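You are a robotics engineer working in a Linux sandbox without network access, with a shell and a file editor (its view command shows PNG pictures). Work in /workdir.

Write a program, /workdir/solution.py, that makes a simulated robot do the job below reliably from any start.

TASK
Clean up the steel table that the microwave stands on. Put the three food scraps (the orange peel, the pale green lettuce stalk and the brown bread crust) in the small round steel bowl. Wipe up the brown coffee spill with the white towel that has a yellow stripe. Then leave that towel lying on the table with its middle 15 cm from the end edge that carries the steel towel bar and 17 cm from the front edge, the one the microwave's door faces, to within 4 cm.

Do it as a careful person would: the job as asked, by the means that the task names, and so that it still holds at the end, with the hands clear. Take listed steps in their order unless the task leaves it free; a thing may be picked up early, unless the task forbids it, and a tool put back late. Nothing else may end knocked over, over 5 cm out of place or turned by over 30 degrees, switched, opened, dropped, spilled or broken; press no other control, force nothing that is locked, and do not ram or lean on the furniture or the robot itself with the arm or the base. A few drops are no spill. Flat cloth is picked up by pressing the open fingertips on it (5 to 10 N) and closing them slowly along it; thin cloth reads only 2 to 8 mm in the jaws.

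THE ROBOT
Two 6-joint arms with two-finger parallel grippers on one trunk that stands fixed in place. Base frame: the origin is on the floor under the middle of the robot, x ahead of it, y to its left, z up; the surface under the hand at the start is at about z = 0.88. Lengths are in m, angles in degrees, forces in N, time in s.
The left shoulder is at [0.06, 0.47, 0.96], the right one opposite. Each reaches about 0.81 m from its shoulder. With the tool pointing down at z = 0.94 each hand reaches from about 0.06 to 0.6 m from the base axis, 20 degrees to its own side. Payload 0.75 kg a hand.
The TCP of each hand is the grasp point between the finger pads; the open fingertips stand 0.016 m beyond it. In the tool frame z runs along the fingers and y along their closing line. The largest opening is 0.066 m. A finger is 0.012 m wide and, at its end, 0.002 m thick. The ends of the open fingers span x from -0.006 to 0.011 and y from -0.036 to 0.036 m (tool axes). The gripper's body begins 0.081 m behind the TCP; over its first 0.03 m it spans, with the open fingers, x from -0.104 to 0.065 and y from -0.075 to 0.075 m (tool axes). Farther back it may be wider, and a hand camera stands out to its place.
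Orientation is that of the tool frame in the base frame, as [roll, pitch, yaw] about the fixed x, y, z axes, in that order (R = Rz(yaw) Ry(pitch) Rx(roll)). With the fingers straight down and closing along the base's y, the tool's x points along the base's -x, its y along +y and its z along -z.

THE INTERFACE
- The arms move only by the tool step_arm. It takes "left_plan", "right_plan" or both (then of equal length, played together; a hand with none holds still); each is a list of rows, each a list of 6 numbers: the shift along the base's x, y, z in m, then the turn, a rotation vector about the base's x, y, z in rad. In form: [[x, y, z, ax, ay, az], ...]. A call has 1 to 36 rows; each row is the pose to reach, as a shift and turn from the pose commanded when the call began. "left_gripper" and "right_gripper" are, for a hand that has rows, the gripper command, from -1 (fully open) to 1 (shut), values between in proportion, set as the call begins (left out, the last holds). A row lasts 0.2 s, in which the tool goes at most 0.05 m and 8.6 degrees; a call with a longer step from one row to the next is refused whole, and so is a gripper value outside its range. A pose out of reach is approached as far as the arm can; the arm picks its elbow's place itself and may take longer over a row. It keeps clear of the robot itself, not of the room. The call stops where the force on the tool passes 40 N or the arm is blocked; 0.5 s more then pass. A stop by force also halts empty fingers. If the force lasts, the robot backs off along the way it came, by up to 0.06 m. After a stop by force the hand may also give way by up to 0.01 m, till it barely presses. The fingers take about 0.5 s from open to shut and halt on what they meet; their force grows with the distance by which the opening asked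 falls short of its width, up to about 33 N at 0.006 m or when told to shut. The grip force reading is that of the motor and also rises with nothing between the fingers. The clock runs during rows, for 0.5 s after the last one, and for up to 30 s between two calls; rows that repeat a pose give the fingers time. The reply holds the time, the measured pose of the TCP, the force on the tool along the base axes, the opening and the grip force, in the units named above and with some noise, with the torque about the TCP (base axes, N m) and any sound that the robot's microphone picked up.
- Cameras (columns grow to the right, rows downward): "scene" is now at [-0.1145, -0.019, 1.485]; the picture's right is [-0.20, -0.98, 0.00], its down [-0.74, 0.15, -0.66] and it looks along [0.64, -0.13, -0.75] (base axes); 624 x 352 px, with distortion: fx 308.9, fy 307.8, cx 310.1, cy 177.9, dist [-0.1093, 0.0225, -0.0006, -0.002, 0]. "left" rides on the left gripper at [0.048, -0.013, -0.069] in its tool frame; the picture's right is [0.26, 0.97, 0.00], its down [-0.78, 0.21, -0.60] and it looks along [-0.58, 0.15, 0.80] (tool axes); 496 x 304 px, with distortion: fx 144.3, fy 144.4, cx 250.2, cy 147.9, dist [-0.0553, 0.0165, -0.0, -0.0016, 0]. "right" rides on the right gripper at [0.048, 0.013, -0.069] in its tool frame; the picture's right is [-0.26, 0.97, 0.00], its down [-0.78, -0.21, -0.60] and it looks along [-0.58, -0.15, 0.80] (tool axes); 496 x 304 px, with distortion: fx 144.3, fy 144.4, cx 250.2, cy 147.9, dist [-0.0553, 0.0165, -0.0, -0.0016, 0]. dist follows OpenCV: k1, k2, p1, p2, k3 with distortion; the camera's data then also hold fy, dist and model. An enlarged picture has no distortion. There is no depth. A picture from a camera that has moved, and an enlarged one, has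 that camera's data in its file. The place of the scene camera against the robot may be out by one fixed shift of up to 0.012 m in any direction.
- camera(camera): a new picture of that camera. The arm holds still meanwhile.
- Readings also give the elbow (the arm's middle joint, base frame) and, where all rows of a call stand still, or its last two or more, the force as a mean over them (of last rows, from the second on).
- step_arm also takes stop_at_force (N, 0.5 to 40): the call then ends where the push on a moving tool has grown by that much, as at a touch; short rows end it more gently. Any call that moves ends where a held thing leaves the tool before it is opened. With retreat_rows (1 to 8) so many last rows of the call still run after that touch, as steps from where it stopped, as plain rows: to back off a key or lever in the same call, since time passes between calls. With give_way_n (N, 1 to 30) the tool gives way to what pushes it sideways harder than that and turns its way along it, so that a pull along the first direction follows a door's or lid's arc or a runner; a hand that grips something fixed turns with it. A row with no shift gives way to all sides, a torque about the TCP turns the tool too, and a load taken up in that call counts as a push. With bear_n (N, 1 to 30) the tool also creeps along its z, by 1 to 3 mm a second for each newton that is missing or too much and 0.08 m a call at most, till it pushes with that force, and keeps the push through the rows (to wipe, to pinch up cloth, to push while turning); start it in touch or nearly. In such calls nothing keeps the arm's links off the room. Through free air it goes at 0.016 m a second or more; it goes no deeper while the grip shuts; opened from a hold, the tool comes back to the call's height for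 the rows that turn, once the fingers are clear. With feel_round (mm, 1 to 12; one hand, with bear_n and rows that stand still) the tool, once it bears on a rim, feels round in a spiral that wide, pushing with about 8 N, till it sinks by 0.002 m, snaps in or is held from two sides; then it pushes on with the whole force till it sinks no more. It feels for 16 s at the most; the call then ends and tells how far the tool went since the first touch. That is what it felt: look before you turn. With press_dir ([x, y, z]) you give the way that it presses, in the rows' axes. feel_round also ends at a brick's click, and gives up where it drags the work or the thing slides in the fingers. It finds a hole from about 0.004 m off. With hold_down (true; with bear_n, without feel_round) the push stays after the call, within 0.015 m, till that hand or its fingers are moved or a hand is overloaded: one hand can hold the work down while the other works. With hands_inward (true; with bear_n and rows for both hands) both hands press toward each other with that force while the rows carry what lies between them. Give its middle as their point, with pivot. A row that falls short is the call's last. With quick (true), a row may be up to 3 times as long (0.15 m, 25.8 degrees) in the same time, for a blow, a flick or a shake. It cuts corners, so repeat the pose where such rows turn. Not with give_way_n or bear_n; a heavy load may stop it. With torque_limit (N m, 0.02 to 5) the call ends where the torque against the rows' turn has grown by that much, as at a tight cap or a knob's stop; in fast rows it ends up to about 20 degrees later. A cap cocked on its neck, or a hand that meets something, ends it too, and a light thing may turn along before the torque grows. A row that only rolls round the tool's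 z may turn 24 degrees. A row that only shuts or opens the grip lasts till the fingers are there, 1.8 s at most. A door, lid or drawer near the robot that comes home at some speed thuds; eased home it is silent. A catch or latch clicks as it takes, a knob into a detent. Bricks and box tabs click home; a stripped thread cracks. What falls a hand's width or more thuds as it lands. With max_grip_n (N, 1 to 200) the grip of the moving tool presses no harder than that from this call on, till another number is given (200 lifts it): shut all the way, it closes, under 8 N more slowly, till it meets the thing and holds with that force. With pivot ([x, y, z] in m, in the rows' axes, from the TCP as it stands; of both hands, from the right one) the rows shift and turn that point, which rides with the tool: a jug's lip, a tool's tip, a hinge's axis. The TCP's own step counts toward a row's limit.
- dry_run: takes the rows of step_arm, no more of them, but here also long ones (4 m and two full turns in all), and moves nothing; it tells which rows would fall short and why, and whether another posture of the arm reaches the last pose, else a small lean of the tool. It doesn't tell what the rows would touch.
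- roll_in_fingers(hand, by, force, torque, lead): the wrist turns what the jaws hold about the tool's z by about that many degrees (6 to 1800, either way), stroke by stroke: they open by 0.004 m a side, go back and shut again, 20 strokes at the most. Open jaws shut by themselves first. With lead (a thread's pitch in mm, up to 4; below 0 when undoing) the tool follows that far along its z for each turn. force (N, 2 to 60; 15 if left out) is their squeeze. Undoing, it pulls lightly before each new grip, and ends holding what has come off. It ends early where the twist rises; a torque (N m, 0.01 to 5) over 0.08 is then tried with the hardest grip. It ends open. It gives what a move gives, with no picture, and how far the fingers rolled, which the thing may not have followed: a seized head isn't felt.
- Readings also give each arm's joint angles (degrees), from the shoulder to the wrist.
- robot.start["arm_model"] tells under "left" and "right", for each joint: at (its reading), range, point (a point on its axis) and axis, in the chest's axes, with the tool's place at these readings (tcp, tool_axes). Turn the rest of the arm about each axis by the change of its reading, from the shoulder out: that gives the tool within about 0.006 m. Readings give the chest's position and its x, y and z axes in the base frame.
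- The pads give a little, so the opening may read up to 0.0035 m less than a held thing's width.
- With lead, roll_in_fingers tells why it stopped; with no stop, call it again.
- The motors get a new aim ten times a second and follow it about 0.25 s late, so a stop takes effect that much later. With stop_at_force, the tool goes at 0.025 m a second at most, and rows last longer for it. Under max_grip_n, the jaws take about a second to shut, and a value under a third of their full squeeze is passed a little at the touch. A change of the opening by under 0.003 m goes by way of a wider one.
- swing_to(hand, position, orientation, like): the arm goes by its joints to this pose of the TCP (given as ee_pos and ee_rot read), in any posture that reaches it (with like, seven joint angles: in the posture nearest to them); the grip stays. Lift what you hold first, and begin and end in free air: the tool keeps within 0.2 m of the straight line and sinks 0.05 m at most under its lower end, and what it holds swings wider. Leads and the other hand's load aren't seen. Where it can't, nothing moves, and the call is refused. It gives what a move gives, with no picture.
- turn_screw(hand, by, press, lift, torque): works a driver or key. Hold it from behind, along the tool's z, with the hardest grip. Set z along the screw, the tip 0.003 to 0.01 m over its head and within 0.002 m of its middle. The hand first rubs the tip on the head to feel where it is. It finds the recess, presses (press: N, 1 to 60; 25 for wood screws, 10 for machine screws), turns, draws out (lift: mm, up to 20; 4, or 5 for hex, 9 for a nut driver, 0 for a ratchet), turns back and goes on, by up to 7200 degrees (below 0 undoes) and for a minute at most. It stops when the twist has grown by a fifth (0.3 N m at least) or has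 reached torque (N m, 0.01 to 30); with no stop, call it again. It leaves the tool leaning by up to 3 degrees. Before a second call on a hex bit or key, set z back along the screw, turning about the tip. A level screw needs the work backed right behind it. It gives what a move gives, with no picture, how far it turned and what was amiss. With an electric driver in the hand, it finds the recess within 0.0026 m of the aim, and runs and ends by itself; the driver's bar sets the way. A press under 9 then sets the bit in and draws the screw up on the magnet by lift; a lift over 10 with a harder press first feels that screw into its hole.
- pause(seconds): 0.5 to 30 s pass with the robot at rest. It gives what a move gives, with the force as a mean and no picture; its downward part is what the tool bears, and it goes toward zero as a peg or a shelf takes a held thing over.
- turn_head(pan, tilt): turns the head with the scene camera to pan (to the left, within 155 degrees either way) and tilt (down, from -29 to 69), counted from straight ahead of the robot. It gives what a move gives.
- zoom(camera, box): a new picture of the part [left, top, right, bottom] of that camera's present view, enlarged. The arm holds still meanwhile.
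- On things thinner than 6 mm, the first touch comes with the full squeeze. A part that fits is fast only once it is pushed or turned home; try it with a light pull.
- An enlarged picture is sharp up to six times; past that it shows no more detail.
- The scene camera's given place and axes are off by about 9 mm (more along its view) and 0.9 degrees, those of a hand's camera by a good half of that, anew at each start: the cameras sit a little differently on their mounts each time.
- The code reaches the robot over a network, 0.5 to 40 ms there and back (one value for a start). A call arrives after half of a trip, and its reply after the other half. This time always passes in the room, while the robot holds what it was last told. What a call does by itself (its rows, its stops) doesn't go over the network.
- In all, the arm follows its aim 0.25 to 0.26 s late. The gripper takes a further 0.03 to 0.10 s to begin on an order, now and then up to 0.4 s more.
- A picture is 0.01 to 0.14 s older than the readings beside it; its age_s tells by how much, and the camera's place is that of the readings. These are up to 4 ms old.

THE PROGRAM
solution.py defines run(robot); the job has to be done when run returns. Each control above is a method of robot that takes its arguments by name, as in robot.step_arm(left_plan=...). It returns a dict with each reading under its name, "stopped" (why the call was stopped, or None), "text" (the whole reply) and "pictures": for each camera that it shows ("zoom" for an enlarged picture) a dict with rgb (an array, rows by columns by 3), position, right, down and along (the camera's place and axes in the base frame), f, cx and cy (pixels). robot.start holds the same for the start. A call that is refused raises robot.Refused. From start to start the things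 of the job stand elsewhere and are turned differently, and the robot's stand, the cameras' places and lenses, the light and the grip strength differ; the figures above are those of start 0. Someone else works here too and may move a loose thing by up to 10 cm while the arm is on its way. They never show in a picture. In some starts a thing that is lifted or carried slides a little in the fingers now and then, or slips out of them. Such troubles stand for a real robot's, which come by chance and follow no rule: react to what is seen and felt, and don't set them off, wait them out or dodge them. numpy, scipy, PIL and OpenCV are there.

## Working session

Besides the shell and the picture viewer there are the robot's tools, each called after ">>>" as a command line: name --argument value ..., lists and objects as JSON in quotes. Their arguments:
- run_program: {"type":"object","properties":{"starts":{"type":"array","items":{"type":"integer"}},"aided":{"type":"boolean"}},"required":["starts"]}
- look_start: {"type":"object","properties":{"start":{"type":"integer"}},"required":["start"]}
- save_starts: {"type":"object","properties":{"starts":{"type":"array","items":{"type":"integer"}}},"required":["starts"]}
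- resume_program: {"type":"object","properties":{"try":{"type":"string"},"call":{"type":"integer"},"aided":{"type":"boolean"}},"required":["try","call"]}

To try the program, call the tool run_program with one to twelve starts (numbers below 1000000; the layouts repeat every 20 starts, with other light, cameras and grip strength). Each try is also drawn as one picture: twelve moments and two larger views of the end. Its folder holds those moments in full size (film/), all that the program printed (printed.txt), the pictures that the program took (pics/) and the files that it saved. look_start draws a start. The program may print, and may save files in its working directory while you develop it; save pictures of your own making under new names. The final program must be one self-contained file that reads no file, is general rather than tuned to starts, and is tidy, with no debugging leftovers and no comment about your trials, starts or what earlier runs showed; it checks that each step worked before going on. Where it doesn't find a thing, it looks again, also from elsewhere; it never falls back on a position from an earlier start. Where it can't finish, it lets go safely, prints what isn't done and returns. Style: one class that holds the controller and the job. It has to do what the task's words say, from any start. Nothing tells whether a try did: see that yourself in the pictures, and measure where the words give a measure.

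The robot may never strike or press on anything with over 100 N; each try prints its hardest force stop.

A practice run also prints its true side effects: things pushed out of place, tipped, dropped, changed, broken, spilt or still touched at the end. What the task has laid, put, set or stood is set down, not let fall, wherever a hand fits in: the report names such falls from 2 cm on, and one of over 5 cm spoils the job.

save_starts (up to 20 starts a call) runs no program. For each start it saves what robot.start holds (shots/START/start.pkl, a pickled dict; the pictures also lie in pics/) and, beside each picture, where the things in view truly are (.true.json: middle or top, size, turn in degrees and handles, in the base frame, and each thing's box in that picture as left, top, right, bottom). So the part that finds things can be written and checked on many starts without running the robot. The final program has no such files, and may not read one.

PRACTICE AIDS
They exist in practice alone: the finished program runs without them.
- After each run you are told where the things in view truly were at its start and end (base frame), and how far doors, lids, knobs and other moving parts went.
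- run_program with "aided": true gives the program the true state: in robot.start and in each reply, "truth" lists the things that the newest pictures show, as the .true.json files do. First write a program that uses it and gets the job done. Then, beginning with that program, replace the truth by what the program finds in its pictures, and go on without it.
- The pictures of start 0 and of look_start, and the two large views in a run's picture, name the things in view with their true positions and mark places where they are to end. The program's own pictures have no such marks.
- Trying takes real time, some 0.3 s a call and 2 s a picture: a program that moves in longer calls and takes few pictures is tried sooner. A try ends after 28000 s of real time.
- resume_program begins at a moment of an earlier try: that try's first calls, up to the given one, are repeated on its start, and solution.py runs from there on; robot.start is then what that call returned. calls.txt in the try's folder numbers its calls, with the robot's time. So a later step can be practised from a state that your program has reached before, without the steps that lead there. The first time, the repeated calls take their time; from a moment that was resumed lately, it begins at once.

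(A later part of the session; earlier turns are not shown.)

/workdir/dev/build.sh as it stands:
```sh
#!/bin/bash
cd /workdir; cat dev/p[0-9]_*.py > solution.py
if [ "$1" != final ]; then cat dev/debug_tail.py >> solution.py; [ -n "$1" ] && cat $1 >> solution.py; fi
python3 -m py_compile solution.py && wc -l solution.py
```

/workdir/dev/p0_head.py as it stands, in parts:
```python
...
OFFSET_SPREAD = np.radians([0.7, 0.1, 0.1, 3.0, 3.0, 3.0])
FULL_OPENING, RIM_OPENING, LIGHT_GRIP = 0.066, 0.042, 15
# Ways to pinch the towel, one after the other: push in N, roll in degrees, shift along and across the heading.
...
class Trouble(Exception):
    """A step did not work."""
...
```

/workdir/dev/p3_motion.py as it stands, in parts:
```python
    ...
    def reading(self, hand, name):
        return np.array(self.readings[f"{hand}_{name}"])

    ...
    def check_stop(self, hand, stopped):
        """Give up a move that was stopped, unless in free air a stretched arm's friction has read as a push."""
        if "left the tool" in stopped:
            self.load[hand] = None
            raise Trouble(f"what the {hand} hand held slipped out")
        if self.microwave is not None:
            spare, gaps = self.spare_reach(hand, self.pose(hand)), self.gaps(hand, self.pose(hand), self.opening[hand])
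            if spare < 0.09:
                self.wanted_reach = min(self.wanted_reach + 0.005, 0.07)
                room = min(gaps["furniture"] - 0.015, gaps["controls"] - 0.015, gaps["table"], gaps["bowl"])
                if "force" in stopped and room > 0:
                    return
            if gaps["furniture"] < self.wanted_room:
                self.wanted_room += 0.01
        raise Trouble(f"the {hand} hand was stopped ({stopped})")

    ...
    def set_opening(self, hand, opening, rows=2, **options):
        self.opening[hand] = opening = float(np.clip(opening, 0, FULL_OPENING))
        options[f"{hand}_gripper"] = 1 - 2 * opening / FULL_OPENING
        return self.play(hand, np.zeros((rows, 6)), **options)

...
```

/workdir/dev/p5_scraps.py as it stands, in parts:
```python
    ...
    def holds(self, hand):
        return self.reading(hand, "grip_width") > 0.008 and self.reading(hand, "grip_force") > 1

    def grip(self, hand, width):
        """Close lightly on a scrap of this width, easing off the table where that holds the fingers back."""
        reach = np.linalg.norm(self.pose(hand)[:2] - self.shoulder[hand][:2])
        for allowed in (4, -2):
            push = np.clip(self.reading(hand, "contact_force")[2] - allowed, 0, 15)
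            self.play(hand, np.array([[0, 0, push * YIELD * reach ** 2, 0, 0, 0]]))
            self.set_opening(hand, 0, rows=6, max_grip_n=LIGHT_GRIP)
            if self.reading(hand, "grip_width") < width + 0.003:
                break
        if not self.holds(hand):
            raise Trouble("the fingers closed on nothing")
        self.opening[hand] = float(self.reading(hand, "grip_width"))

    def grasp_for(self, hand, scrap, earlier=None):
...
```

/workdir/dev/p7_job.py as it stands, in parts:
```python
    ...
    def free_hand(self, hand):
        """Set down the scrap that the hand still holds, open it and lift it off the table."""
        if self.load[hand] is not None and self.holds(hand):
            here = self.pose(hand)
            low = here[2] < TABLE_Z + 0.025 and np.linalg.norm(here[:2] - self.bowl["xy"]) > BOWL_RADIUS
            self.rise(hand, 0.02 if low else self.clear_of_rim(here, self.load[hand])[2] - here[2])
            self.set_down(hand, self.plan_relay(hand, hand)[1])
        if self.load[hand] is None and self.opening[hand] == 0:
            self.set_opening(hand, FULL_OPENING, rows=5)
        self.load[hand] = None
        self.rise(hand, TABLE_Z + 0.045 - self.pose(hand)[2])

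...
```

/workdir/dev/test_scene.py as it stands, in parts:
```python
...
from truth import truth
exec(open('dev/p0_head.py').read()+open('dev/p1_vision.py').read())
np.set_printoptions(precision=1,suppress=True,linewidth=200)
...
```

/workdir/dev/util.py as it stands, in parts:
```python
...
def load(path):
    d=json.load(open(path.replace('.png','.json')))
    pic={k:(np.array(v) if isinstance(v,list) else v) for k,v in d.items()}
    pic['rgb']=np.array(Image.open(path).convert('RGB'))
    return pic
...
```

```bash
cd /workdir; python3 - <<'E'
import sys; sys.path.insert(0,'dev'); from ed import sub
sub('p5_scraps.py','''        return self.reading(hand, "grip_width") > 0.008 and self.reading(hand, "grip_force") > 1
''','''        """Tell whether a scrap is between the fingers; a grip that has gone slack is shut anew first."""
        if self.reading(hand, "grip_force") < 5:
            self.set_opening(hand, 0, rows=6, max_grip_n=LIGHT_GRIP)
        self.opening[hand] = float(self.reading(hand, "grip_width"))
        return self.opening[hand] > THINNEST_HOLD
''')
sub('p5_scraps.py','''            raise Trouble("the fingers closed on nothing")
        self.opening[hand] = float(self.reading(hand, "grip_width"))
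''','''            raise Trouble("the fingers closed on nothing")
''')
sub('p0_head.py','FULL_OPENING, RIM_OPENING, LIGHT_GRIP = 0.066, 0.042, 15','FULL_OPENING, RIM_OPENING, THINNEST_HOLD, LIGHT_GRIP = 0.066, 0.042, 0.007, 15')
sub('p3_motion.py','''        """Give up a move that was stopped, unless in free air a stretched arm's friction has read as a push."""
        if "left the tool" in stopped:
            self.load[hand] = None
            raise''','''        """Give up a stopped move, unless the load has only shifted, or a stretched arm's friction read as a push."""
        if "left the tool" in stopped:
            if self.load[hand] is not None and self.holds(hand):
                return
            raise''')
sub('p7_job.py','''        if self.load[hand] is None and self.opening[hand] == 0:
            self.set_opening(hand, FULL_OPENING, rows=5)
        self.load[hand] = None
''','''        if self.load[hand] is None and self.opening[hand] <= THINNEST_HOLD:
            self.set_opening(hand, FULL_OPENING, rows=5)
        self.load[hand] = None
''')
E
awk 'length>120' dev/p[0-9]_*.py; dev/build.sh; grep -h "left the tool" runs/0[2-4]*/log.txt | cut -c1-150; echo; grep -B4 -h "TROUBLE the scrap slipped" runs/0[2-4]*/log.txt | grep "^  #[0-9]* t" | cut -c1-170 | tail -24; grep -l "slipped" runs/*/printed.txt | tr '\n' ' '
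```

```text
1606 solution.py
  #329 t485.1 r n3 d[0. 0. 0.] {'bear_n': 8, 'right_gripper': -0.52} [0.4208, -0.2253, 0.903] [179.4, 18.5, -137.8] F [4.4, 1.8, 3.0] w 0.0526 0.1 STO
  #813 t1261.2 r n3 d[0. 0. 0.] {'bear_n': 8, 'right_gripper': 0.52} [0.4169, -0.3519, 0.9012] [-179.7, 16.6, 177.5] F [4.2, 1.2, 3.7] w 0.0189 0.1 ST
  #373 t509.6 l n5 d[-39.  -0.  40.]  [0.4932, 0.5678, 0.9622] [176.4, 47.3, 173.1] F [-1.1, -0.7, -0.2] w 0.0247 0.1 STOP stopped in row 5 (left hand
pick_up TROUBLE the left hand was stopped (stopped in row 5 (left hand): the held thing left the tool; the commanded pose is now the measured one)
  #579 t794.2 l n3 d[0. 0. 0.] {'bear_n': 8, 'left_gripper': 0.0} [0.3539, 0.2985, 0.9052] [-179.8, 19.9, 179.3] F [-2.5, -0.9, 2.5] w 0.0332 0.1 STOP
  #621 t875.8 l n3 d[0. 0. 0.] {'bear_n': 8, 'left_gripper': 0.0} [0.3926, 0.3181, 0.9051] [178.1, 19.2, 161.3] F [-0.1, 0.0, 3.7] w 0.0359 0.1 STOP s
  #453 t686.0 r n3 d[0. 0. 0.] {'bear_n': 8, 'right_gripper': 0.0} [0.3592, -0.2986, 0.9028] [-176.6, 18.4, -176.8] F [-3.6, -3.7, 0.2] w 0.0356 0.0 S
  #454 t687.3 r n3 d[0. 0. 0.] {'bear_n': 8, 'right_gripper': 0.52} [0.3624, -0.296, 0.9027] [-177.3, 19.3, -176.9] F [1.3, 0.9, 0.4] w 0.0185 0.2 STO
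  #497 t774.1 r n3 d[0. 0. 0.] {'bear_n': 8, 'right_gripper': 0.0} [0.3692, -0.2705, 0.9026] [-176.8, 18.3, 179.0] F [-4.0, -4.2, 0.4] w 0.0354 0.1 ST
  #498 t775.5 r n3 d[0. 0. 0.] {'bear_n': 8, 'right_gripper': 0.52} [0.3718, -0.2679, 0.9025] [-177.7, 19.2, 178.9] F [-1.4, -0.1, 0.6] w 0.0189 0.1 S
  #212 t342.1 r n3 d[0. 0. 0.] {'bear_n': 8, 'right_gripper': 0.0} [0.4354, -0.2194, 0.903] [179.0, 19.5, -138.5] F [4.0, 3.4, 3.7] w 0.0353 0.0 STOP 
  #247 t423.1 r n3 d[0. 0. 0.] {'bear_n': 8, 'right_gripper': 0.0} [0.4586, -0.2209, 0.903] [179.5, 20.1, -137.2] F [2.7, 2.7, 3.4] w 0.0357 0.1 STOP 
  #181 t304.5 l n13 d[170. 208.  10.]  [0.5536, 0.0869, 0.9729] [-176.6, 47.7, 129.5] F [-12.7, 8.2, -3.3] w 0.0215 0.1 STOP stopped in row 10 (left h
  #195 t309.4 r n3 d[0. 0. 0.] {'bear_n': 8, 'right_gripper': -0.52} [0.3509, -0.3928, 0.902] [-178.4, 19.3, -177.6] F [-0.8, 1.6, 1.3] w 0.0521 1.3 S
  #197 t312.4 r n3 d[0. 0. 0.] {'bear_n': 8, 'right_gripper': 0.52} [0.3564, -0.3912, 0.9019] [-179.0, 21.3, -177.8] F [-1.5, 1.6, 2.2] w 0.019 0.2 ST
  #261 t440.1 r n3 d[0. 0. 0.] {'bear_n': 8, 'right_gripper': 0.52} [0.3822, -0.1756, 0.9016] [178.1, 15.7, -138.9] F [5.4, 3.2, 3.7] w 0.0192 0.0 STO
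  #258 t393.9 l n3 d[0. 0. 0.] {'bear_n': 8, 'left_gripper': 0.52} [0.3569, 0.2873, 0.905] [-179.9, 19.9, 179.6] F [-0.5, -0.3, 2.1] w 0.0174 2.4 STOP
  #187 t329.1 r n3 d[0. 0. 0.] {'bear_n': 8, 'right_gripper': 0.0} [0.4109, -0.252, 0.9024] [178.7, 17.1, -140.7] F [4.1, 1.9, 4.5] w 0.0354 0.1 STOP 
  #188 t330.5 r n3 d[0. 0. 0.] {'bear_n': 8, 'right_gripper': 0.52} [0.4127, -0.2496, 0.9022] [178.9, 18.0, -140.7] F [-3.1, -2.5, 1.2] w 0.0182 0.0 S
  #232 t356.8 r n3 d[0. 0. 0.] {'bear_n': 8, 'right_gripper': 0.0} [0.4258, -0.221, 0.9006] [178.2, 16.0, -136.5] F [5.2, 4.7, 4.1] w 0.0357 0.1 STOP 
  #158 t278.9 l n6 d[-43.  17.  37.]  [0.4865, 0.054, 0.9642] [-176.4, 49.5, 173.3] F [-5.3, 7.3, -0.2] w 0.0345 0.1 STOP stopped in row 6 (left hand)
  #221 t394.8 r n3 d[0. 0. 0.] {'bear_n': 8, 'right_gripper': 0.52} [0.3514, -0.2889, 0.9007] [-176.9, 9.9, 178.1] F [-4.2, -3.2, 2.0] w 0.016 2.0 STO
  #172 t262.0 r n3 d[0. 0. 0.] {'bear_n': 8, 'right_gripper': 0.0} [0.3511, -0.3961, 0.9039] [178.5, 20.7, 176.2] F [-0.9, 0.9, 1.5] w 0.0327 0.1 STOP
  #260 t426.0 r n3 d[0. 0. 0.] {'bear_n': 8, 'right_gripper': 0.52} [0.353, -0.2943, 0.9023] [-177.3, 19.1, -176.5] F [-3.3, -1.7, 0.2] w 0.0168 1.8 S
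  #186 t300.2 r n3 d[0. 0. 0.] {'bear_n': 8, 'right_gripper': 0.0} [0.3542, -0.292, 0.9024] [-177.2, 18.4, -177.4] F [-3.4, -3.0, -0.3] w 0.0329 1.3 S
  #225 t385.1 r n3 d[0. 0. 0.] {'bear_n': 8, 'right_gripper': 0.52} [0.3613, -0.2732, 0.8989] [-176.4, 15.7, -118.4] F [3.0, -0.1, 3.0] w 0.0154 0.1 S
  #199 t334.3 r n3 d[0. 0. 0.] {'bear_n': 8, 'right_gripper': 0.52} [0.356, -0.2916, 0.9029] [-176.9, 18.1, -177.4] F [-3.5, -3.2, -0.2] w 0.0184 0.0 
  #237 t422.1 r n3 d[0. 0. 0.] {'bear_n': 8, 'right_gripper': 0.52} [0.3512, -0.273, 0.8985] [-177.3, 14.9, -112.1] F [1.4, -0.6, 4.8] w 0.0182 0.1 ST
  #157 t249.3 r n3 d[0. 0. 0.] {'bear_n': 8, 'right_gripper': 0.52} [0.4022, -0.3194, 0.902] [179.4, 18.6, -134.9] F [1.6, -1.1, 3.6] w 0.0185 0.1 STO
  #168 t269.1 r n3 d[0. 0. 0.] {'bear_n': 8, 'right_gripper': 0.0} [0.3611, -0.291, 0.9015] [-178.1, 18.6, 179.7] F [-3.0, -3.1, -1.1] w 0.0322 1.6 ST
  #208 t358.8 r n3 d[0. 0. 0.] {'bear_n': 8, 'right_gripper': 0.52} [0.3568, -0.2663, 0.8972] [-178.7, 13.8, -110.5] F [-4.2, -2.0, 0.0] w 0.0179 0.0 
  #162 t253.4 r n3 d[0. 0. 0.] {'bear_n': 8, 'right_gripper': 0.0} [0.3471, -0.3977, 0.9011] [178.9, 18.0, 175.7] F [-0.9, 0.1, 0.1] w 0.0354 0.0 STOP
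  #202 t324.1 r n3 d[0. 0. 0.] {'bear_n': 8, 'right_gripper': 0.52} [0.3442, -0.3883, 0.9018] [-179.7, 19.9, 175.3] F [-0.6, 0.8, 0.5] w 0.0187 0.1 ST
  #242 t468.6 r n3 d[0. 0. 0.] {'bear_n': 8, 'right_gripper': 0.52} [0.3967, -0.3487, 0.9025] [-177.8, 19.2, -173.4] F [4.1, -0.6, 3.4] w 0.0182 1.3 S
  #189 t293.1 r n3 d[0. 0. 0.] {'bear_n': 8, 'right_gripper': 0.52} [0.3475, -0.3057, 0.9011] [177.8, 17.2, 175.9] F [-2.5, -3.0, -0.7] w 0.0158 0.4 S
  #233 t378.8 r n3 d[0. 0. 0.] {'bear_n': 8, 'right_gripper': 0.0} [0.3516, -0.2819, 0.9012] [178.7, 15.5, 169.7] F [-3.1, -2.3, 0.4] w 0.0354 0.0 STO
  #316 t487.4 r n3 d[0. 0. 0.] {'bear_n': 8, 'right_gripper': 0.0} [0.3505, -0.3629, 0.9038] [176.5, 20.2, 162.6] F [-2.3, -2.2, 2.0] w 0.0352 1.8 STO
  #145 t222.6 r n3 d[0. 0. 0.] {'bear_n': 8, 'right_gripper': 0.0} [0.3913, -0.3287, 0.9022] [179.3, 19.0, -135.0] F [2.9, -0.9, 3.5] w 0.0357 0.1 STO
  #190 t314.8 r n3 d[0. 0. 0.] {'bear_n': 8, 'right_gripper': 0.0} [0.4243, -0.3302, 0.9021] [178.8, 18.0, -136.6] F [1.7, -1.1, 1.6] w 0.0347 0.2 STO
  #170 t263.2 r n3 d[0. 0. 0.] {'bear_n': 8, 'right_gripper': 0.0} [0.4071, -0.356, 0.9026] [-179.8, 22.1, 178.1] F [3.9, 2.0, 1.9] w 0.0359 0.1 STOP 
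  #214 t348.5 r n3 d[0. 0. 0.] {'bear_n': 8, 'right_gripper': 0.0} [0.4176, -0.3325, 0.902] [-179.3, 17.6, 167.9] F [0.9, -0.4, 2.5] w 0.0323 0.0 STOP
  #215 t349.7 r n3 d[0. 0. 0.] {'bear_n': 8, 'right_gripper': 0.52} [0.4198, -0.3314, 0.9018] [-179.9, 18.3, 167.8] F [1.9, 0.5, -0.3] w 0.0163 0.2 ST
  #162 t249.9 r n3 d[0. 0. 0.] {'bear_n': 8, 'right_gripper': 0.52} [0.3452, -0.2979, 0.9012] [-178.2, 19.2, 179.6] F [-2.8, -3.0, -0.2] w 0.0191 0.1 
  #233 t383.2 r n3 d[0. 0. 0.] {'bear_n': 8, 'right_gripper': 0.52} [0.4091, -0.1707, 0.9004] [-179.6, 17.9, -134.1] F [3.6, 3.3, 3.9] w 0.0184 0.2 ST
  #183 t284.4 r n3 d[0. 0. 0.] {'bear_n': 8, 'right_gripper': 0.52} [0.3729, -0.4075, 0.9014] [-177.4, 19.9, -176.3] F [5.9, 1.6, 5.0] w 0.0276 0.2 ST
  #248 t402.4 r n3 d[0. 0. 0.] {'bear_n': 8, 'right_gripper': 0.52} [0.3822, -0.397, 0.9013] [-176.7, 18.9, -162.8] F [5.4, 0.5, 3.7] w 0.0157 0.0 STO
  #171 t241.9 l n3 d[0. 0. 0.] {'bear_n': 8, 'left_gripper': 0.0} [0.3559, 0.293, 0.9054] [-179.7, 19.8, 179.6] F [-0.8, -1.1, 2.9] w 0.0363 0.1 STOP 
  #140 t216.8 r n3 d[0. 0. 0.] {'bear_n': 8, 'right_gripper': 0.0} [0.4029, -0.3515, 0.901] [-176.0, 16.3, -176.3] F [2.9, 0.2, 2.0] w 0.0354 0.1 STOP
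  #141 t218.2 r n3 d[0. 0. 0.] {'bear_n': 8, 'right_gripper': 0.52} [0.4062, -0.3492, 0.901] [-176.6, 17.5, -175.9] F [-1.2, 0.6, -0.6] w 0.0182 2.6 S
  #185 t302.5 r n3 d[0. 0. 0.] {'bear_n': 8, 'right_gripper': 0.52} [0.4163, -0.3326, 0.9012] [-175.9, 17.0, 178.5] F [1.5, 0.6, 4.2] w 0.0185 0.0 STO
  #281 t468.6 r n3 d[0. 0. 0.] {'bear_n': 8, 'right_gripper': 0.52} [0.3455, -0.283, 0.9026] [-177.5, 18.5, -177.6] F [-2.8, -3.8, 0.2] w 0.0187 0.2 S
  #326 t557.4 r n3 d[0. 0. 0.] {'bear_n': 8, 'right_gripper': 0.52} [0.3467, -0.2565, 0.9029] [-177.0, 18.0, -176.3] F [-3.6, -4.1, 0.1] w 0.019 0.0 S
  #153 t223.1 r n3 d[0. 0. 0.] {'bear_n': 8, 'right_gripper': 0.52} [0.3555, -0.3938, 0.9037] [177.9, 20.5, 175.0] F [-1.0, 0.2, 1.6] w 0.0156 0.0 STO
  #326 t511.2 r n3 d[0. 0. 0.] {'bear_n': 10, 'right_gripper': 0.52} [0.3436, -0.3644, 0.9017] [-179.0, 20.4, -175.7] F [-1.2, 2.2, 1.9] w 0.0171 2.8 
  #238 t415.6 r n3 d[0. 0. 0.] {'bear_n': 8, 'right_gripper': 0.52} [0.3411, -0.2637, 0.9027] [-177.3, 18.5, 177.9] F [-2.5, -3.3, 0.6] w 0.0187 0.0 S
  #181 t256.2 l n3 d[0. 0. 0.] {'bear_n': 8, 'left_gripper': 0.0} [0.3552, 0.2858, 0.905] [-179.6, 19.4, 179.6] F [-0.2, -1.5, 2.1] w 0.0359 0.1 STOP 
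  #228 t342.0 l n3 d[0. 0. 0.] {'bear_n': 8, 'left_gripper': 0.0} [0.3679, 0.3071, 0.9049] [179.6, 19.5, 174.7] F [2.6, -2.7, 4.4] w 0.033 0.0 STOP st
  #163 t257.7 r n3 d[0. 0. 0.] {'bear_n': 8, 'right_gripper': 0.52} [0.3521, -0.3051, 0.904] [178.7, 19.9, -179.3] F [-3.1, -1.9, 0.2] w 0.0186 0.1 ST
  #142 t217.5 r n3 d[0. 0. 0.] {'bear_n': 8, 'right_gripper': 0.52} [0.3453, -0.3962, 0.9039] [178.0, 20.8, 175.8] F [-0.9, 1.0, 0.6] w 0.0187 0.0 STO
  #153 t244.1 r n3 d[0. 0. 0.] {'bear_n': 8, 'right_gripper': 0.0} [0.4011, -0.3353, 0.9025] [179.8, 18.3, -135.7] F [2.8, 0.3, 1.7] w 0.0362 0.0 STOP
  #197 t327.6 r n3 d[0. 0. 0.] {'bear_n': 8, 'right_gripper': 0.0} [0.4272, -0.3349, 0.9017] [178.9, 17.4, -134.7] F [1.6, -2.3, 1.6] w 0.0325 0.0 STO
  #135 t220.5 r n3 d[0. 0. 0.] {'bear_n': 8, 'right_gripper': 0.52} [0.3898, -0.3497, 0.9016] [-179.9, 18.0, 178.1] F [5.5, 2.2, 2.7] w 0.0181 0.1 STO
  #179 t305.6 r n3 d[0. 0. 0.] {'bear_n': 8, 'right_gripper': 0.52} [0.3971, -0.3253, 0.9017] [-179.5, 17.4, 174.8] F [1.1, -0.2, 2.3] w 0.0127 4.4 ST
  #287 t454.9 r n3 d[0. 0. 0.] {'bear_n': 8, 'right_gripper': 0.0} [0.3918, -0.1601, 0.9015] [-177.9, 18.4, -128.2] F [-2.5, -2.3, 0.6] w 0.0354 0.1 S
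  #161 t240.4 r n3 d[0. 0. 0.] {'bear_n': 8, 'right_gripper': 0.0} [0.3509, -0.3003, 0.9014] [-177.6, 18.6, 179.4] F [-3.4, -3.0, 0.4] w 0.0336 2.0 ST
  #162 t241.4 r n3 d[0. 0. 0.] {'bear_n': 8, 'right_gripper': 0.52} [0.3527, -0.2986, 0.9014] [-178.0, 19.1, 179.5] F [-0.9, -1.1, 0.0] w 0.0188 0.1 S
  #203 t304.5 r n3 d[0. 0. 0.] {'bear_n': 8, 'right_gripper': 0.0} [0.3975, -0.1792, 0.9004] [179.9, 17.1, -134.0] F [4.6, 3.1, 3.7] w 0.0358 0.1 STOP
  #249 t393.1 r n3 d[0. 0. 0.] {'bear_n': 8, 'right_gripper': 0.52} [0.4159, -0.1696, 0.9003] [179.7, 17.5, -132.6] F [4.4, 3.9, 3.0] w 0.0188 0.0 STO
  #400 t591.5 r n3 d[0. 0. 0.] {'bear_n': 10, 'right_gripper': 0.52} [0.3944, -0.3268, 0.9005] [178.4, 15.7, -112.2] F [-0.2, -0.3, 2.4] w 0.0152 0.0 
  #181 t278.8 r n3 d[0. 0. 0.] {'bear_n': 8, 'right_gripper': 0.52} [0.3475, -0.3942, 0.9021] [-179.5, 20.1, 179.4] F [-0.8, 1.1, 0.6] w 0.0187 0.0 ST
  #229 t369.1 r n3 d[0. 0. 0.] {'bear_n': 8, 'right_gripper': 0.0} [0.3562, -0.3658, 0.9024] [-180.0, 20.1, 177.1] F [-2.7, -1.4, 1.8] w 0.036 0.0 STO
  #176 t249.7 l n3 d[0. 0. 0.] {'bear_n': 8, 'left_gripper': 0.0} [0.3662, 0.2916, 0.9054] [179.8, 19.8, 179.4] F [0.0, 1.1, 3.5] w 0.0308 2.0 STOP st
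  #221 t333.7 l n3 d[0. 0. 0.] {'bear_n': 8, 'left_gripper': 0.0} [0.3759, 0.3184, 0.9051] [179.5, 19.6, 176.1] F [3.4, -3.3, 4.3] w 0.0356 0.1 STOP s
  #65 t100.0 r n3 d[0. 0. 0.] {'bear_n': 14, 'right_gripper': 0.0} [0.3321, -0.3936, 0.9021] [-178.3, 19.9, -176.2] F [-1.0, -0.2, 0.8] w 0.0325 0.1 S
  #25 t35.9 r n3 d[0. 0. 0.] {'bear_n': 8, 'right_gripper': 0.52} [0.3411, -0.4079, 0.9013] [-177.9, 16.6, -177.0] F [-0.9, 0.5, 0.5] w 0.0189 0.0 STO
  #44 t61.7 r n3 d[0. 0. 0.] {'bear_n': 5, 'right_gripper': 0.52} [0.3397, -0.4103, 0.9014] [-178.1, 17.4, -176.9] F [-0.7, 0.9, 1.0] w 0.0155 3.5 STO
  #62 t86.4 r n3 d[0. 0. 0.] {'bear_n': 14, 'right_gripper': 0.0} [0.3433, -0.4083, 0.9014] [-178.5, 19.0, -177.1] F [-0.8, 1.0, 1.3] w 0.0359 0.1 STO
  #160 t235.9 r n3 d[0. 0. 0.] {'bear_n': 8, 'right_gripper': 0.52} [0.3422, -0.4072, 0.9008] [-179.7, 5.6, -177.7] F [-1.7, 0.7, 1.6] w 0.0189 0.1 ST
  #195 t293.5 r n3 d[0. 0. 0.] {'bear_n': 8, 'right_gripper': 0.0} [0.3399, -0.4082, 0.9015] [-178.9, 17.6, -158.2] F [-0.4, 1.1, 0.0] w 0.0359 0.0 ST
  #235 t361.1 r n3 d[0. 0. 0.] {'bear_n': 8, 'right_gripper': 0.52} [0.3396, -0.4101, 0.9006] [-178.7, 17.0, -87.3] F [-1.5, 0.3, 0.8] w 0.0189 0.2 ST
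  #218 t320.4 r n3 d[0. 0. 0.] {'bear_n': 10, 'right_gripper': 0.0} [0.3504, -0.3848, 0.9026] [-177.8, 20.1, -175.6] F [-1.7, -0.4, 1.9] w 0.0333 0.0 
  #267 t416.6 r n3 d[0. 0. 0.] {'bear_n': 10, 'right_gripper': 0.52} [0.3365, -0.3517, 0.9011] [-175.7, 16.7, -115.2] F [0.9, 0.7, 0.5] w 0.0189 0.1 S
  #251 t392.7 r n3 d[0. 0. 0.] {'bear_n': 10, 'right_gripper': 0.52} [0.348, -0.3736, 0.9028] [-178.7, 19.2, 175.6] F [-1.2, -1.4, 0.4] w 0.0181 0.1 S
  #287 t440.8 r n3 d[0. 0. 0.] {'bear_n': 10, 'right_gripper': -0.52} [0.3948, -0.3125, 0.9013] [-178.8, 15.4, -107.4] F [2.3, -1.2, 3.0] w 0.0525 0.1
  #256 t417.9 r n3 d[0. 0. 0.] {'bear_n': 8, 'right_gripper': 0.52} [0.4025, -0.1793, 0.9008] [177.9, 17.4, -135.8] F [3.7, 2.5, 2.8] w 0.0184 0.0 STO
  #186 t302.3 r n3 d[0. 0. 0.] {'bear_n': 8, 'right_gripper': 0.52} [0.3937, -0.3254, 0.9032] [-178.3, 19.4, 175.9] F [-2.0, -0.9, 0.1] w 0.0186 0.1 S
  #169 t283.5 r n3 d[0. 0. 0.] {'bear_n': 8, 'right_gripper': 0.0} [0.35, -0.2981, 0.9014] [177.8, 17.1, 176.1] F [-2.6, -1.8, 0.3] w 0.0362 0.0 STOP 
  #170 t285.1 r n3 d[0. 0. 0.] {'bear_n': 8, 'right_gripper': 0.52} [0.3536, -0.2953, 0.9014] [176.7, 18.3, 175.9] F [-4.2, -1.2, -0.1] w 0.017 3.5 ST
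  #199 t313.6 r n3 d[0. 0. 0.] {'bear_n': 8, 'right_gripper': 0.0} [0.3956, -0.2339, 0.9032] [178.8, 18.4, -129.5] F [6.0, 1.9, 4.3] w 0.0335 1.9 STOP
  #209 t318.8 r n3 d[0. 0. 0.] {'bear_n': 8, 'right_gripper': 0.0} [0.4248, -0.2101, 0.9006] [177.9, 15.8, -135.5] F [4.3, 2.2, 2.2] w 0.0337 1.9 STOP
  #183 t307.6 r n3 d[0. 0. 0.] {'bear_n': 8, 'right_gripper': 0.52} [0.3518, -0.2999, 0.9024] [-177.4, 19.8, -177.4] F [-3.6, -2.8, 0.5] w 0.0153 5.8 
  #197 t319.1 r n3 d[0. 0. 0.] {'bear_n': 8, 'right_gripper': 0.52} [0.3424, -0.2915, 0.9035] [178.6, 19.2, -179.6] F [-1.8, -1.8, 0.5] w 0.0193 0.0 S
  #243 t406.5 r n3 d[0. 0. 0.] {'bear_n': 8, 'right_gripper': 0.52} [0.3466, -0.2632, 0.903] [179.1, 17.9, 177.1] F [-3.2, -4.1, -0.3] w 0.0185 0.2 ST
  #222 t363.7 r n3 d[0. 0. 0.] {'bear_n': 8, 'right_gripper': 0.52} [0.4281, -0.1847, 0.9009] [177.7, 17.4, -139.2] F [3.6, 2.8, 4.0] w 0.0184 0.1 STO
  #225 t356.5 r n3 d[0. 0. 0.] {'bear_n': 8, 'right_gripper': 0.52} [0.4001, -0.1774, 0.9004] [179.5, 16.9, -134.2] F [4.2, 3.3, 3.1] w 0.0182 0.1 STO
  #269 t441.7 r n3 d[0. 0. 0.] {'bear_n': 8, 'right_gripper': 0.52} [0.4152, -0.1599, 0.9004] [179.7, 17.2, -137.0] F [3.3, 3.8, 3.0] w 0.0186 0.1 STO
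  #223 t322.4 r n3 d[0. 0. 0.] {'bear_n': 8, 'right_gripper': 0.52} [0.4076, -0.2425, 0.9031] [179.7, 18.2, -131.2] F [4.8, 3.5, 4.5] w 0.0185 0.0 STO
  #152 t215.2 r n3 d[0. 0. 0.] {'bear_n': 8, 'right_gripper': 0.0} [0.4004, -0.2415, 0.9028] [179.3, 17.5, -133.2] F [5.4, 3.3, 4.8] w 0.036 0.0 STOP 
  #197 t304.3 r n3 d[0. 0. 0.] {'bear_n': 8, 'right_gripper': 0.52} [0.4032, -0.2175, 0.9027] [179.1, 17.6, -134.9] F [5.1, 3.6, 4.2] w 0.0185 0.0 STO
  #216 t328.2 r n3 d[0. 0. 0.] {'bear_n': 8, 'right_gripper': 0.0} [0.4295, -0.2008, 0.9033] [179.0, 19.5, -138.8] F [3.2, 2.8, 3.2] w 0.0354 0.2 STOP
  #259 t415.4 r n3 d[0. 0. 0.] {'bear_n': 8, 'right_gripper': 0.52} [0.4515, -0.1976, 0.9032] [179.9, 20.6, -134.0] F [3.9, 2.7, 3.1] w 0.0269 0.0 STO
  #136 t198.2 r n3 d[0. 0. 0.] {'bear_n': 8, 'right_gripper': 0.0} [0.4021, -0.3203, 0.902] [179.4, 18.3, -134.9] F [2.3, 0.0, 3.9] w 0.0353 0.2 STOP 
  #181 t287.1 r n3 d[0. 0. 0.] {'bear_n': 8, 'right_gripper': 0.0} [0.4173, -0.3138, 0.902] [179.2, 18.0, -135.9] F [1.6, -1.3, 1.6] w 0.0353 0.1 STOP
  #212 t331.9 r n3 d[0. 0. 0.] {'bear_n': 8, 'right_gripper': 0.52} [0.3941, -0.1547, 0.9018] [-178.1, 19.9, -134.3] F [-0.2, 0.2, 2.0] w 0.0186 0.0 S
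  #256 t420.5 r n3 d[0. 0. 0.] {'bear_n': 8, 'right_gripper': 0.52} [0.4186, -0.1502, 0.9017] [-177.6, 19.9, -132.7] F [3.4, 2.5, 2.8] w 0.0182 0.0 ST
  #148 t224.5 r n3 d[0. 0. 0.] {'bear_n': 8, 'right_gripper': 0.52} [0.3467, -0.2996, 0.9009] [-178.1, 19.0, 179.3] F [-2.7, -2.4, -0.5] w 0.0184 0.0 
  #193 t312.5 r n3 d[0. 0. 0.] {'bear_n': 8, 'right_gripper': 0.52} [0.3524, -0.2732, 0.9011] [-177.3, 17.8, 176.7] F [-2.8, -3.4, 0.9] w 0.0173 3.6 S
  #194 t306.0 r n3 d[0. 0. 0.] {'bear_n': 8, 'right_gripper': 0.52} [0.3915, -0.1789, 0.9012] [-179.7, 16.5, -134.3] F [5.8, 5.3, 2.9] w 0.019 0.3 STO
  #143 t214.7 r n3 d[0. 0. 0.] {'bear_n': 8, 'right_gripper': 0.0} [0.3989, -0.2506, 0.9025] [179.1, 17.5, -133.2] F [-2.7, -2.1, 0.9] w 0.0361 0.1 ST
  #186 t297.1 r n3 d[0. 0. 0.] {'bear_n': 8, 'right_gripper': 0.0} [0.4179, -0.2468, 0.9026] [178.8, 17.1, -133.5] F [4.7, 3.8, 4.2] w 0.0353 0.1 STOP
  #216 t321.5 r n3 d[0. 0. 0.] {'bear_n': 8, 'right_gripper': 0.52} [0.4285, -0.2137, 0.9005] [178.3, 15.6, -135.4] F [4.9, 2.3, 3.6] w 0.0182 0.0 STO
  #260 t410.2 r n3 d[0. 0. 0.] {'bear_n': 8, 'right_gripper': 0.52} [0.4564, -0.2134, 0.9004] [178.3, 16.2, -132.7] F [3.6, 0.8, 3.1] w 0.0154 0.0 STO
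  #303 t483.1 r n3 d[0. 0. 0.] {'bear_n': 8, 'right_gripper': 0.52} [0.3661, -0.2721, 0.9023] [-177.2, 17.2, -100.7] F [-1.3, -1.6, 0.2] w 0.0182 0.1 
  #171 t257.2 r n3 d[0. 0. 0.] {'bear_n': 8, 'right_gripper': 0.0} [0.3976, -0.2368, 0.9029] [178.9, 17.6, -133.0] F [4.9, 3.3, 4.9] w 0.0358 0.0 STOP
  #183 t268.0 l n3 d[0. 0. 0.] {'bear_n': 8, 'left_gripper': 0.52} [0.3611, 0.2841, 0.9046] [-179.8, 19.8, 179.7] F [-0.2, -0.8, 4.7] w 0.0132 2.1 STO
  #227 t351.2 l n3 d[0. 0. 0.] {'bear_n': 8, 'left_gripper': 0.0} [0.3747, 0.3027, 0.9057] [-179.9, 19.4, 177.6] F [0.0, 0.7, 3.3] w 0.0356 0.2 STOP s
  #228 t352.5 l n3 d[0. 0. 0.] {'bear_n': 8, 'left_gripper': 0.52} [0.3774, 0.3009, 0.9054] [-179.2, 20.6, 177.9] F [-1.2, 0.7, 0.2] w 0.0168 1.8 STOP
  #219 t343.1 r n3 d[0. 0. 0.] {'bear_n': 8, 'right_gripper': 0.0} [0.4331, -0.2179, 0.9005] [178.2, 15.8, -135.2] F [3.2, 2.5, 2.0] w 0.0324 0.1 STOP
  #264 t431.8 r n3 d[0. 0. 0.] {'bear_n': 8, 'right_gripper': 0.52} [0.464, -0.2229, 0.9006] [178.3, 15.9, -131.2] F [3.9, 1.8, 3.2] w 0.0182 0.1 STOP
  #401 t884.7 r n3 d[0. 0. 0.] {'bear_n': 8, 'right_gripper': 0.0} [0.354, -0.2933, 0.9025] [-176.9, 18.7, -176.8] F [-2.5, -3.1, 0.2] w 0.0358 0.1 ST
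  #244 t410.7 r n3 d[0. 0. 0.] {'bear_n': 8, 'right_gripper': 0.52} [0.4413, -0.2046, 0.9031] [-179.3, 19.8, -119.0] F [4.7, 2.6, 2.5] w 0.0176 3.2 ST
  #215 t334.4 r n3 d[0. 0. 0.] {'bear_n': 8, 'right_gripper': 0.0} [0.3867, -0.1689, 0.9015] [-177.8, 18.2, -133.2] F [3.7, 2.4, 3.5] w 0.0356 1.6 STO
  #165 t262.9 r n3 d[0. 0. 0.] {'bear_n': 8, 'right_gripper': 0.52} [0.3558, -0.3098, 0.9012] [-178.0, 19.7, 179.7] F [-2.6, -1.6, -0.2] w 0.0189 0.0 
  #191 t321.2 r n3 d[0. 0. 0.] {'bear_n': 8, 'right_gripper': 0.0} [0.3992, -0.1832, 0.9014] [177.9, 16.0, -135.6] F [-5.3, -4.6, -0.7] w 0.0336 1.5 S
  #235 t410.1 r n3 d[0. 0. 0.] {'bear_n': 8, 'right_gripper': 0.0} [0.4205, -0.1805, 0.9012] [177.9, 17.5, -132.2] F [3.7, 2.8, 2.9] w 0.0352 0.1 STOP
  #209 t310.5 r n3 d[0. 0. 0.] {'bear_n': 8, 'right_gripper': 0.52} [0.4294, -0.2119, 0.9002] [178.3, 16.6, -135.5] F [4.4, 2.6, 3.6] w 0.0187 0.1 STO
  #200 t323.3 r n3 d[0. 0. 0.] {'bear_n': 8, 'right_gripper': 0.0} [0.4122, -0.2384, 0.903] [179.2, 17.6, -132.0] F [-0.3, -2.1, 2.5] w 0.0355 0.0 STO
  #121 t191.0 r n6 d[0. 0. 0.] {'max_grip_n': 15, 'right_gripper': 1.0} [0.7172, -0.1623, 0.8922] [179.5, 49.4, -166.4] F [5.1, 2.0, 1.3] w 0.0408 9.5
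  #190 t294.5 r n3 d[0. 0. 0.] {'bear_n': 8, 'right_gripper': 0.52} [0.4272, -0.2158, 0.9003] [178.2, 16.6, -135.1] F [4.2, 3.1, 3.3] w 0.0153 0.1 STO
  #352 t557.8 r n3 d[0. 0. 0.] {'bear_n': 8, 'right_gripper': 0.52} [0.4428, -0.2178, 0.9003] [178.3, 16.5, -135.1] F [3.7, 3.0, 3.2] w 0.0184 0.0 STO
  #207 t314.7 r n3 d[0. 0. 0.] {'bear_n': 8, 'right_gripper': 0.0} [0.4346, -0.2117, 0.9007] [178.2, 16.4, -136.0] F [3.4, 2.6, 3.0] w 0.036 0.1 STOP 
  #134 t200.2 r n3 d[0. 0. 0.] {'bear_n': 8, 'right_gripper': 0.0} [0.4011, -0.3221, 0.9021] [179.3, 18.3, -135.0] F [2.0, -0.8, 3.5] w 0.0358 0.0 STO
  #179 t290.8 r n3 d[0. 0. 0.] {'bear_n': 8, 'right_gripper': 0.0} [0.4163, -0.3115, 0.902] [179.2, 18.0, -136.2] F [1.2, -0.8, 1.0] w 0.0361 0.0 STOP
  #234 t396.4 r n3 d[0. 0. 0.] {'bear_n': 8, 'right_gripper': 0.52} [0.3542, -0.2807, 0.9018] [-177.3, 18.2, 173.8] F [-2.9, -4.2, -0.4] w 0.0296 0.0 
  #198 t313.9 r n3 d[0. 0. 0.] {'bear_n': 8, 'right_gripper': 0.52} [0.3988, -0.3228, 0.9029] [-176.1, 17.4, 167.2] F [-2.5, -1.8, 1.4] w 0.0184 0.1 S
  #234 t386.2 r n3 d[0. 0. 0.] {'bear_n': 8, 'right_gripper': 0.52} [0.4573, -0.2183, 0.9006] [178.6, 16.1, -133.3] F [4.7, 2.6, 2.4] w 0.0191 0.1 STO
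  #129 t197.6 r n3 d[0. 0. 0.] {'bear_n': 3} [0.4796, -0.0815, 0.9065] [176.5, 24.1, -73.8] F [-12.8, -9.0, -3.2] w 0.0393 12.5 STOP stopped in row 3 
  #172 t272.7 r n3 d[0. 0. 0.] {'bear_n': 8, 'right_gripper': 0.0} [0.4311, -0.2096, 0.9002] [178.6, 16.7, -135.3] F [4.1, 3.1, 3.4] w 0.0335 1.1 STOP
  #247 t423.1 r n3 d[0. 0. 0.] {'bear_n': 8, 'right_gripper': 0.52} [0.3498, -0.2745, 0.8982] [-178.5, 13.9, -101.1] F [-4.2, -1.8, 1.0] w 0.0182 0.1 
  #182 t311.9 r n3 d[0. 0. 0.] {'bear_n': 8, 'right_gripper': 0.0} [0.3544, -0.2939, 0.9028] [-176.6, 18.5, -176.8] F [-3.0, -2.6, -0.3] w 0.0362 0.0 
  #226 t398.1 r n3 d[0. 0. 0.] {'bear_n': 8, 'right_gripper': 0.0} [0.3602, -0.2578, 0.9031] [-176.7, 18.3, -178.7] F [-4.3, -3.5, -0.2] w 0.0359 0.0 
  #227 t399.3 r n3 d[0. 0. 0.] {'bear_n': 8, 'right_gripper': 0.52} [0.3626, -0.2558, 0.9035] [-177.3, 19.0, -178.6] F [-3.0, -2.9, 0.5] w 0.0184 1.0 
  #138 t217.2 r n3 d[0. 0. 0.] {'bear_n': 3} [0.4808, -0.082, 0.9021] [176.9, 24.4, -74.2] F [-2.5, -1.6, -1.7] w 0.0394 11.7 STOP stopped in row 3 (r

  #374 t510.8 l n3 d[ 3.  1. 28.]  [0.496, 0.5696, 0.9764] [176.4, 47.3, 173.3] F [0.8, -0.6, -9.2] w 0.0024 0.0  
  #375 t511.9 l n3 d[ -6.  -3. -30.]  [0.4924, 0.5665, 0.968] [176.5, 48.3, 173.0] F [1.7, 1.9, 6.3] w 0.0 22.0  
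  #376 t513.5 l n5 d[ 41.   1. -30.]  [0.5278, 0.5668, 0.931] [176.3, 47.5, 173.2] F [-12.8, -3.5, 4.0] w 0.0 21.7  
  #41 t62.0 l n7 d[0. 0. 0.] {'max_grip_n': 5, 'left_gripper': 1.0} [0.5098, 0.3667, 0.8966] [176.2, -0.9, 111.1] F [8.2, -0.4, 8.2] w 0.045 3.7  
  #42 t63.2 l n3 d[ 4. -1. 36.]  [0.506, 0.3661, 0.907] [177.7, -1.9, 111.4] F [0.3, 0.0, -9.5] w 0.0325 0.0  
  #43 t64.6 l n2 d[-0.  0. 14.]  [0.5068, 0.3663, 0.9254] [176.0, -2.0, 111.6] F [3.0, -0.2, -7.4] w 0.0117 0.1  
  #44 t65.9 l n4 d[-1. -1. 36.]  [0.507, 0.364, 0.9581] [175.9, -0.7, 111.1] F [0.1, -0.4, -9.1] w 0.0 0.0  
  #71 t111.4 l n4 d[10. -0. 41.]  [0.2696, 0.4657, 0.9612] [176.4, -0.7, 119.6] F [3.4, 0.6, -11.0] w 0.0086 0.0  
  #72 t115.9 l n17 d[ 48. 134.  23.]  [0.3154, 0.5961, 0.9867] [176.7, 13.4, -154.0] F [-9.6, -6.5, -3.0] w 0.001 0.0  
  #96 t156.2 l n7 d[0. 0. 0.] {'max_grip_n': 5, 'left_gripper': 1.0} [0.2654, 0.464, 0.8971] [175.1, 0.6, 119.1] F [-4.6, -1.6, 18.7] w 0.0598 4.2  
  #97 t157.6 l n3 d[-5.  1. 19.]  [0.2566, 0.4655, 0.9089] [178.5, -1.2, 119.3] F [3.6, -0.9, -8.0] w 0.0447 0.1  
  #98 t158.5 l n2 d[ 0.  0. 13.]  [0.2595, 0.4667, 0.9203] [176.3, -1.3, 119.7] F [2.4, 1.5, -11.3] w 0.0296 0.1  
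  #99 t160.1 l n4 d[10. -1. 41.]  [0.2676, 0.4643, 0.9601] [176.2, -0.6, 119.7] F [2.5, -1.9, -7.3] w 0.0 0.1  
  #64 t102.0 r n4 d[ -6. -13.  42.]  [0.4563, -0.0921, 0.9579] [178.2, 12.1, -100.3] F [-0.6, -0.1, -8.2] w 0.0193 0.1  
  #65 t105.2 r n11 d[111.  42.   2.]  [0.5713, -0.0522, 0.9843] [-177.0, 49.2, -136.1] F [4.0, 2.4, 6.9] w 0.0 9.5  
  #68 t101.5 r n7 d[0. 0. 0.] {'max_grip_n': 5, 'right_gripper': 1.0} [0.5252, -0.145, 0.8962] [178.7, 15.3, -149.7] F [8.2, 5.8, 10.1] w 0.0417 3.3  
  #69 t102.8 r n3 d[ 6.  4. 48.]  [0.5295, -0.1424, 0.9174] [178.7, 15.2, -149.7] F [5.2, 4.3, -5.1] w 0.0265 0.0  
  #70 t104.3 r n5 d[-17. -12.  42.]  [0.514, -0.1528, 0.9599] [178.7, 13.7, -149.3] F [-1.1, 0.3, -8.5] w 0.0 0.1  
  #32 t52.6 r n5 d[-1.  0. 50.]  [0.4084, -0.1797, 0.9592] [-178.1, 3.0, 140.4] F [-1.6, -2.3, -8.9] w 0.018 0.0  
  #33 t56.9 r n17 d[-63. 223.   1.]  [0.3461, 0.0429, 0.9775] [-176.8, 31.8, -130.7] F [0.0, -0.7, 5.2] w 0.0 0.0  
  #76 t128.4 l n1 d[ 0.  0. 21.]  [0.3045, -0.1912, 0.9054] [-179.1, 51.2, 116.5] F [-3.5, 9.0, -3.7] w 0.0659 0.1  
  #77 t131.2 l n6 d[0. 0. 0.] {'max_grip_n': 15, 'left_gripper': 1.0} [0.3027, -0.1914, 0.9056] [-179.9, 51.0, 115.4] F [0.3, 3.3, -0.5] w 0.0479 13.9  
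  #78 t132.3 l n3 d[ 3. -8. 63.]  [0.3056, -0.2003, 0.9449] [-179.6, 53.1, 115.6] F [-1.1, 2.4, -8.6] w 0.0479 13.8  
  #79 t133.8 l n5 d[-17.  45.   8.]  [0.2915, -0.1581, 0.9667] [-180.0, 49.6, 115.7] F [8.1, -24.4, -1.4] w 0.0491 0.9  
runs/014_start2/printed.txt runs/020_start111/printed.txt runs/021_start125/printed.txt runs/021_start131/printed.txt runs/021_start135/printed.txt runs/021_start137/printed.txt runs/021_start138/printed.txt runs/044_start718/printed.txt runs/044_start737/printed.txt runs/044_start797/printed.txt 
```

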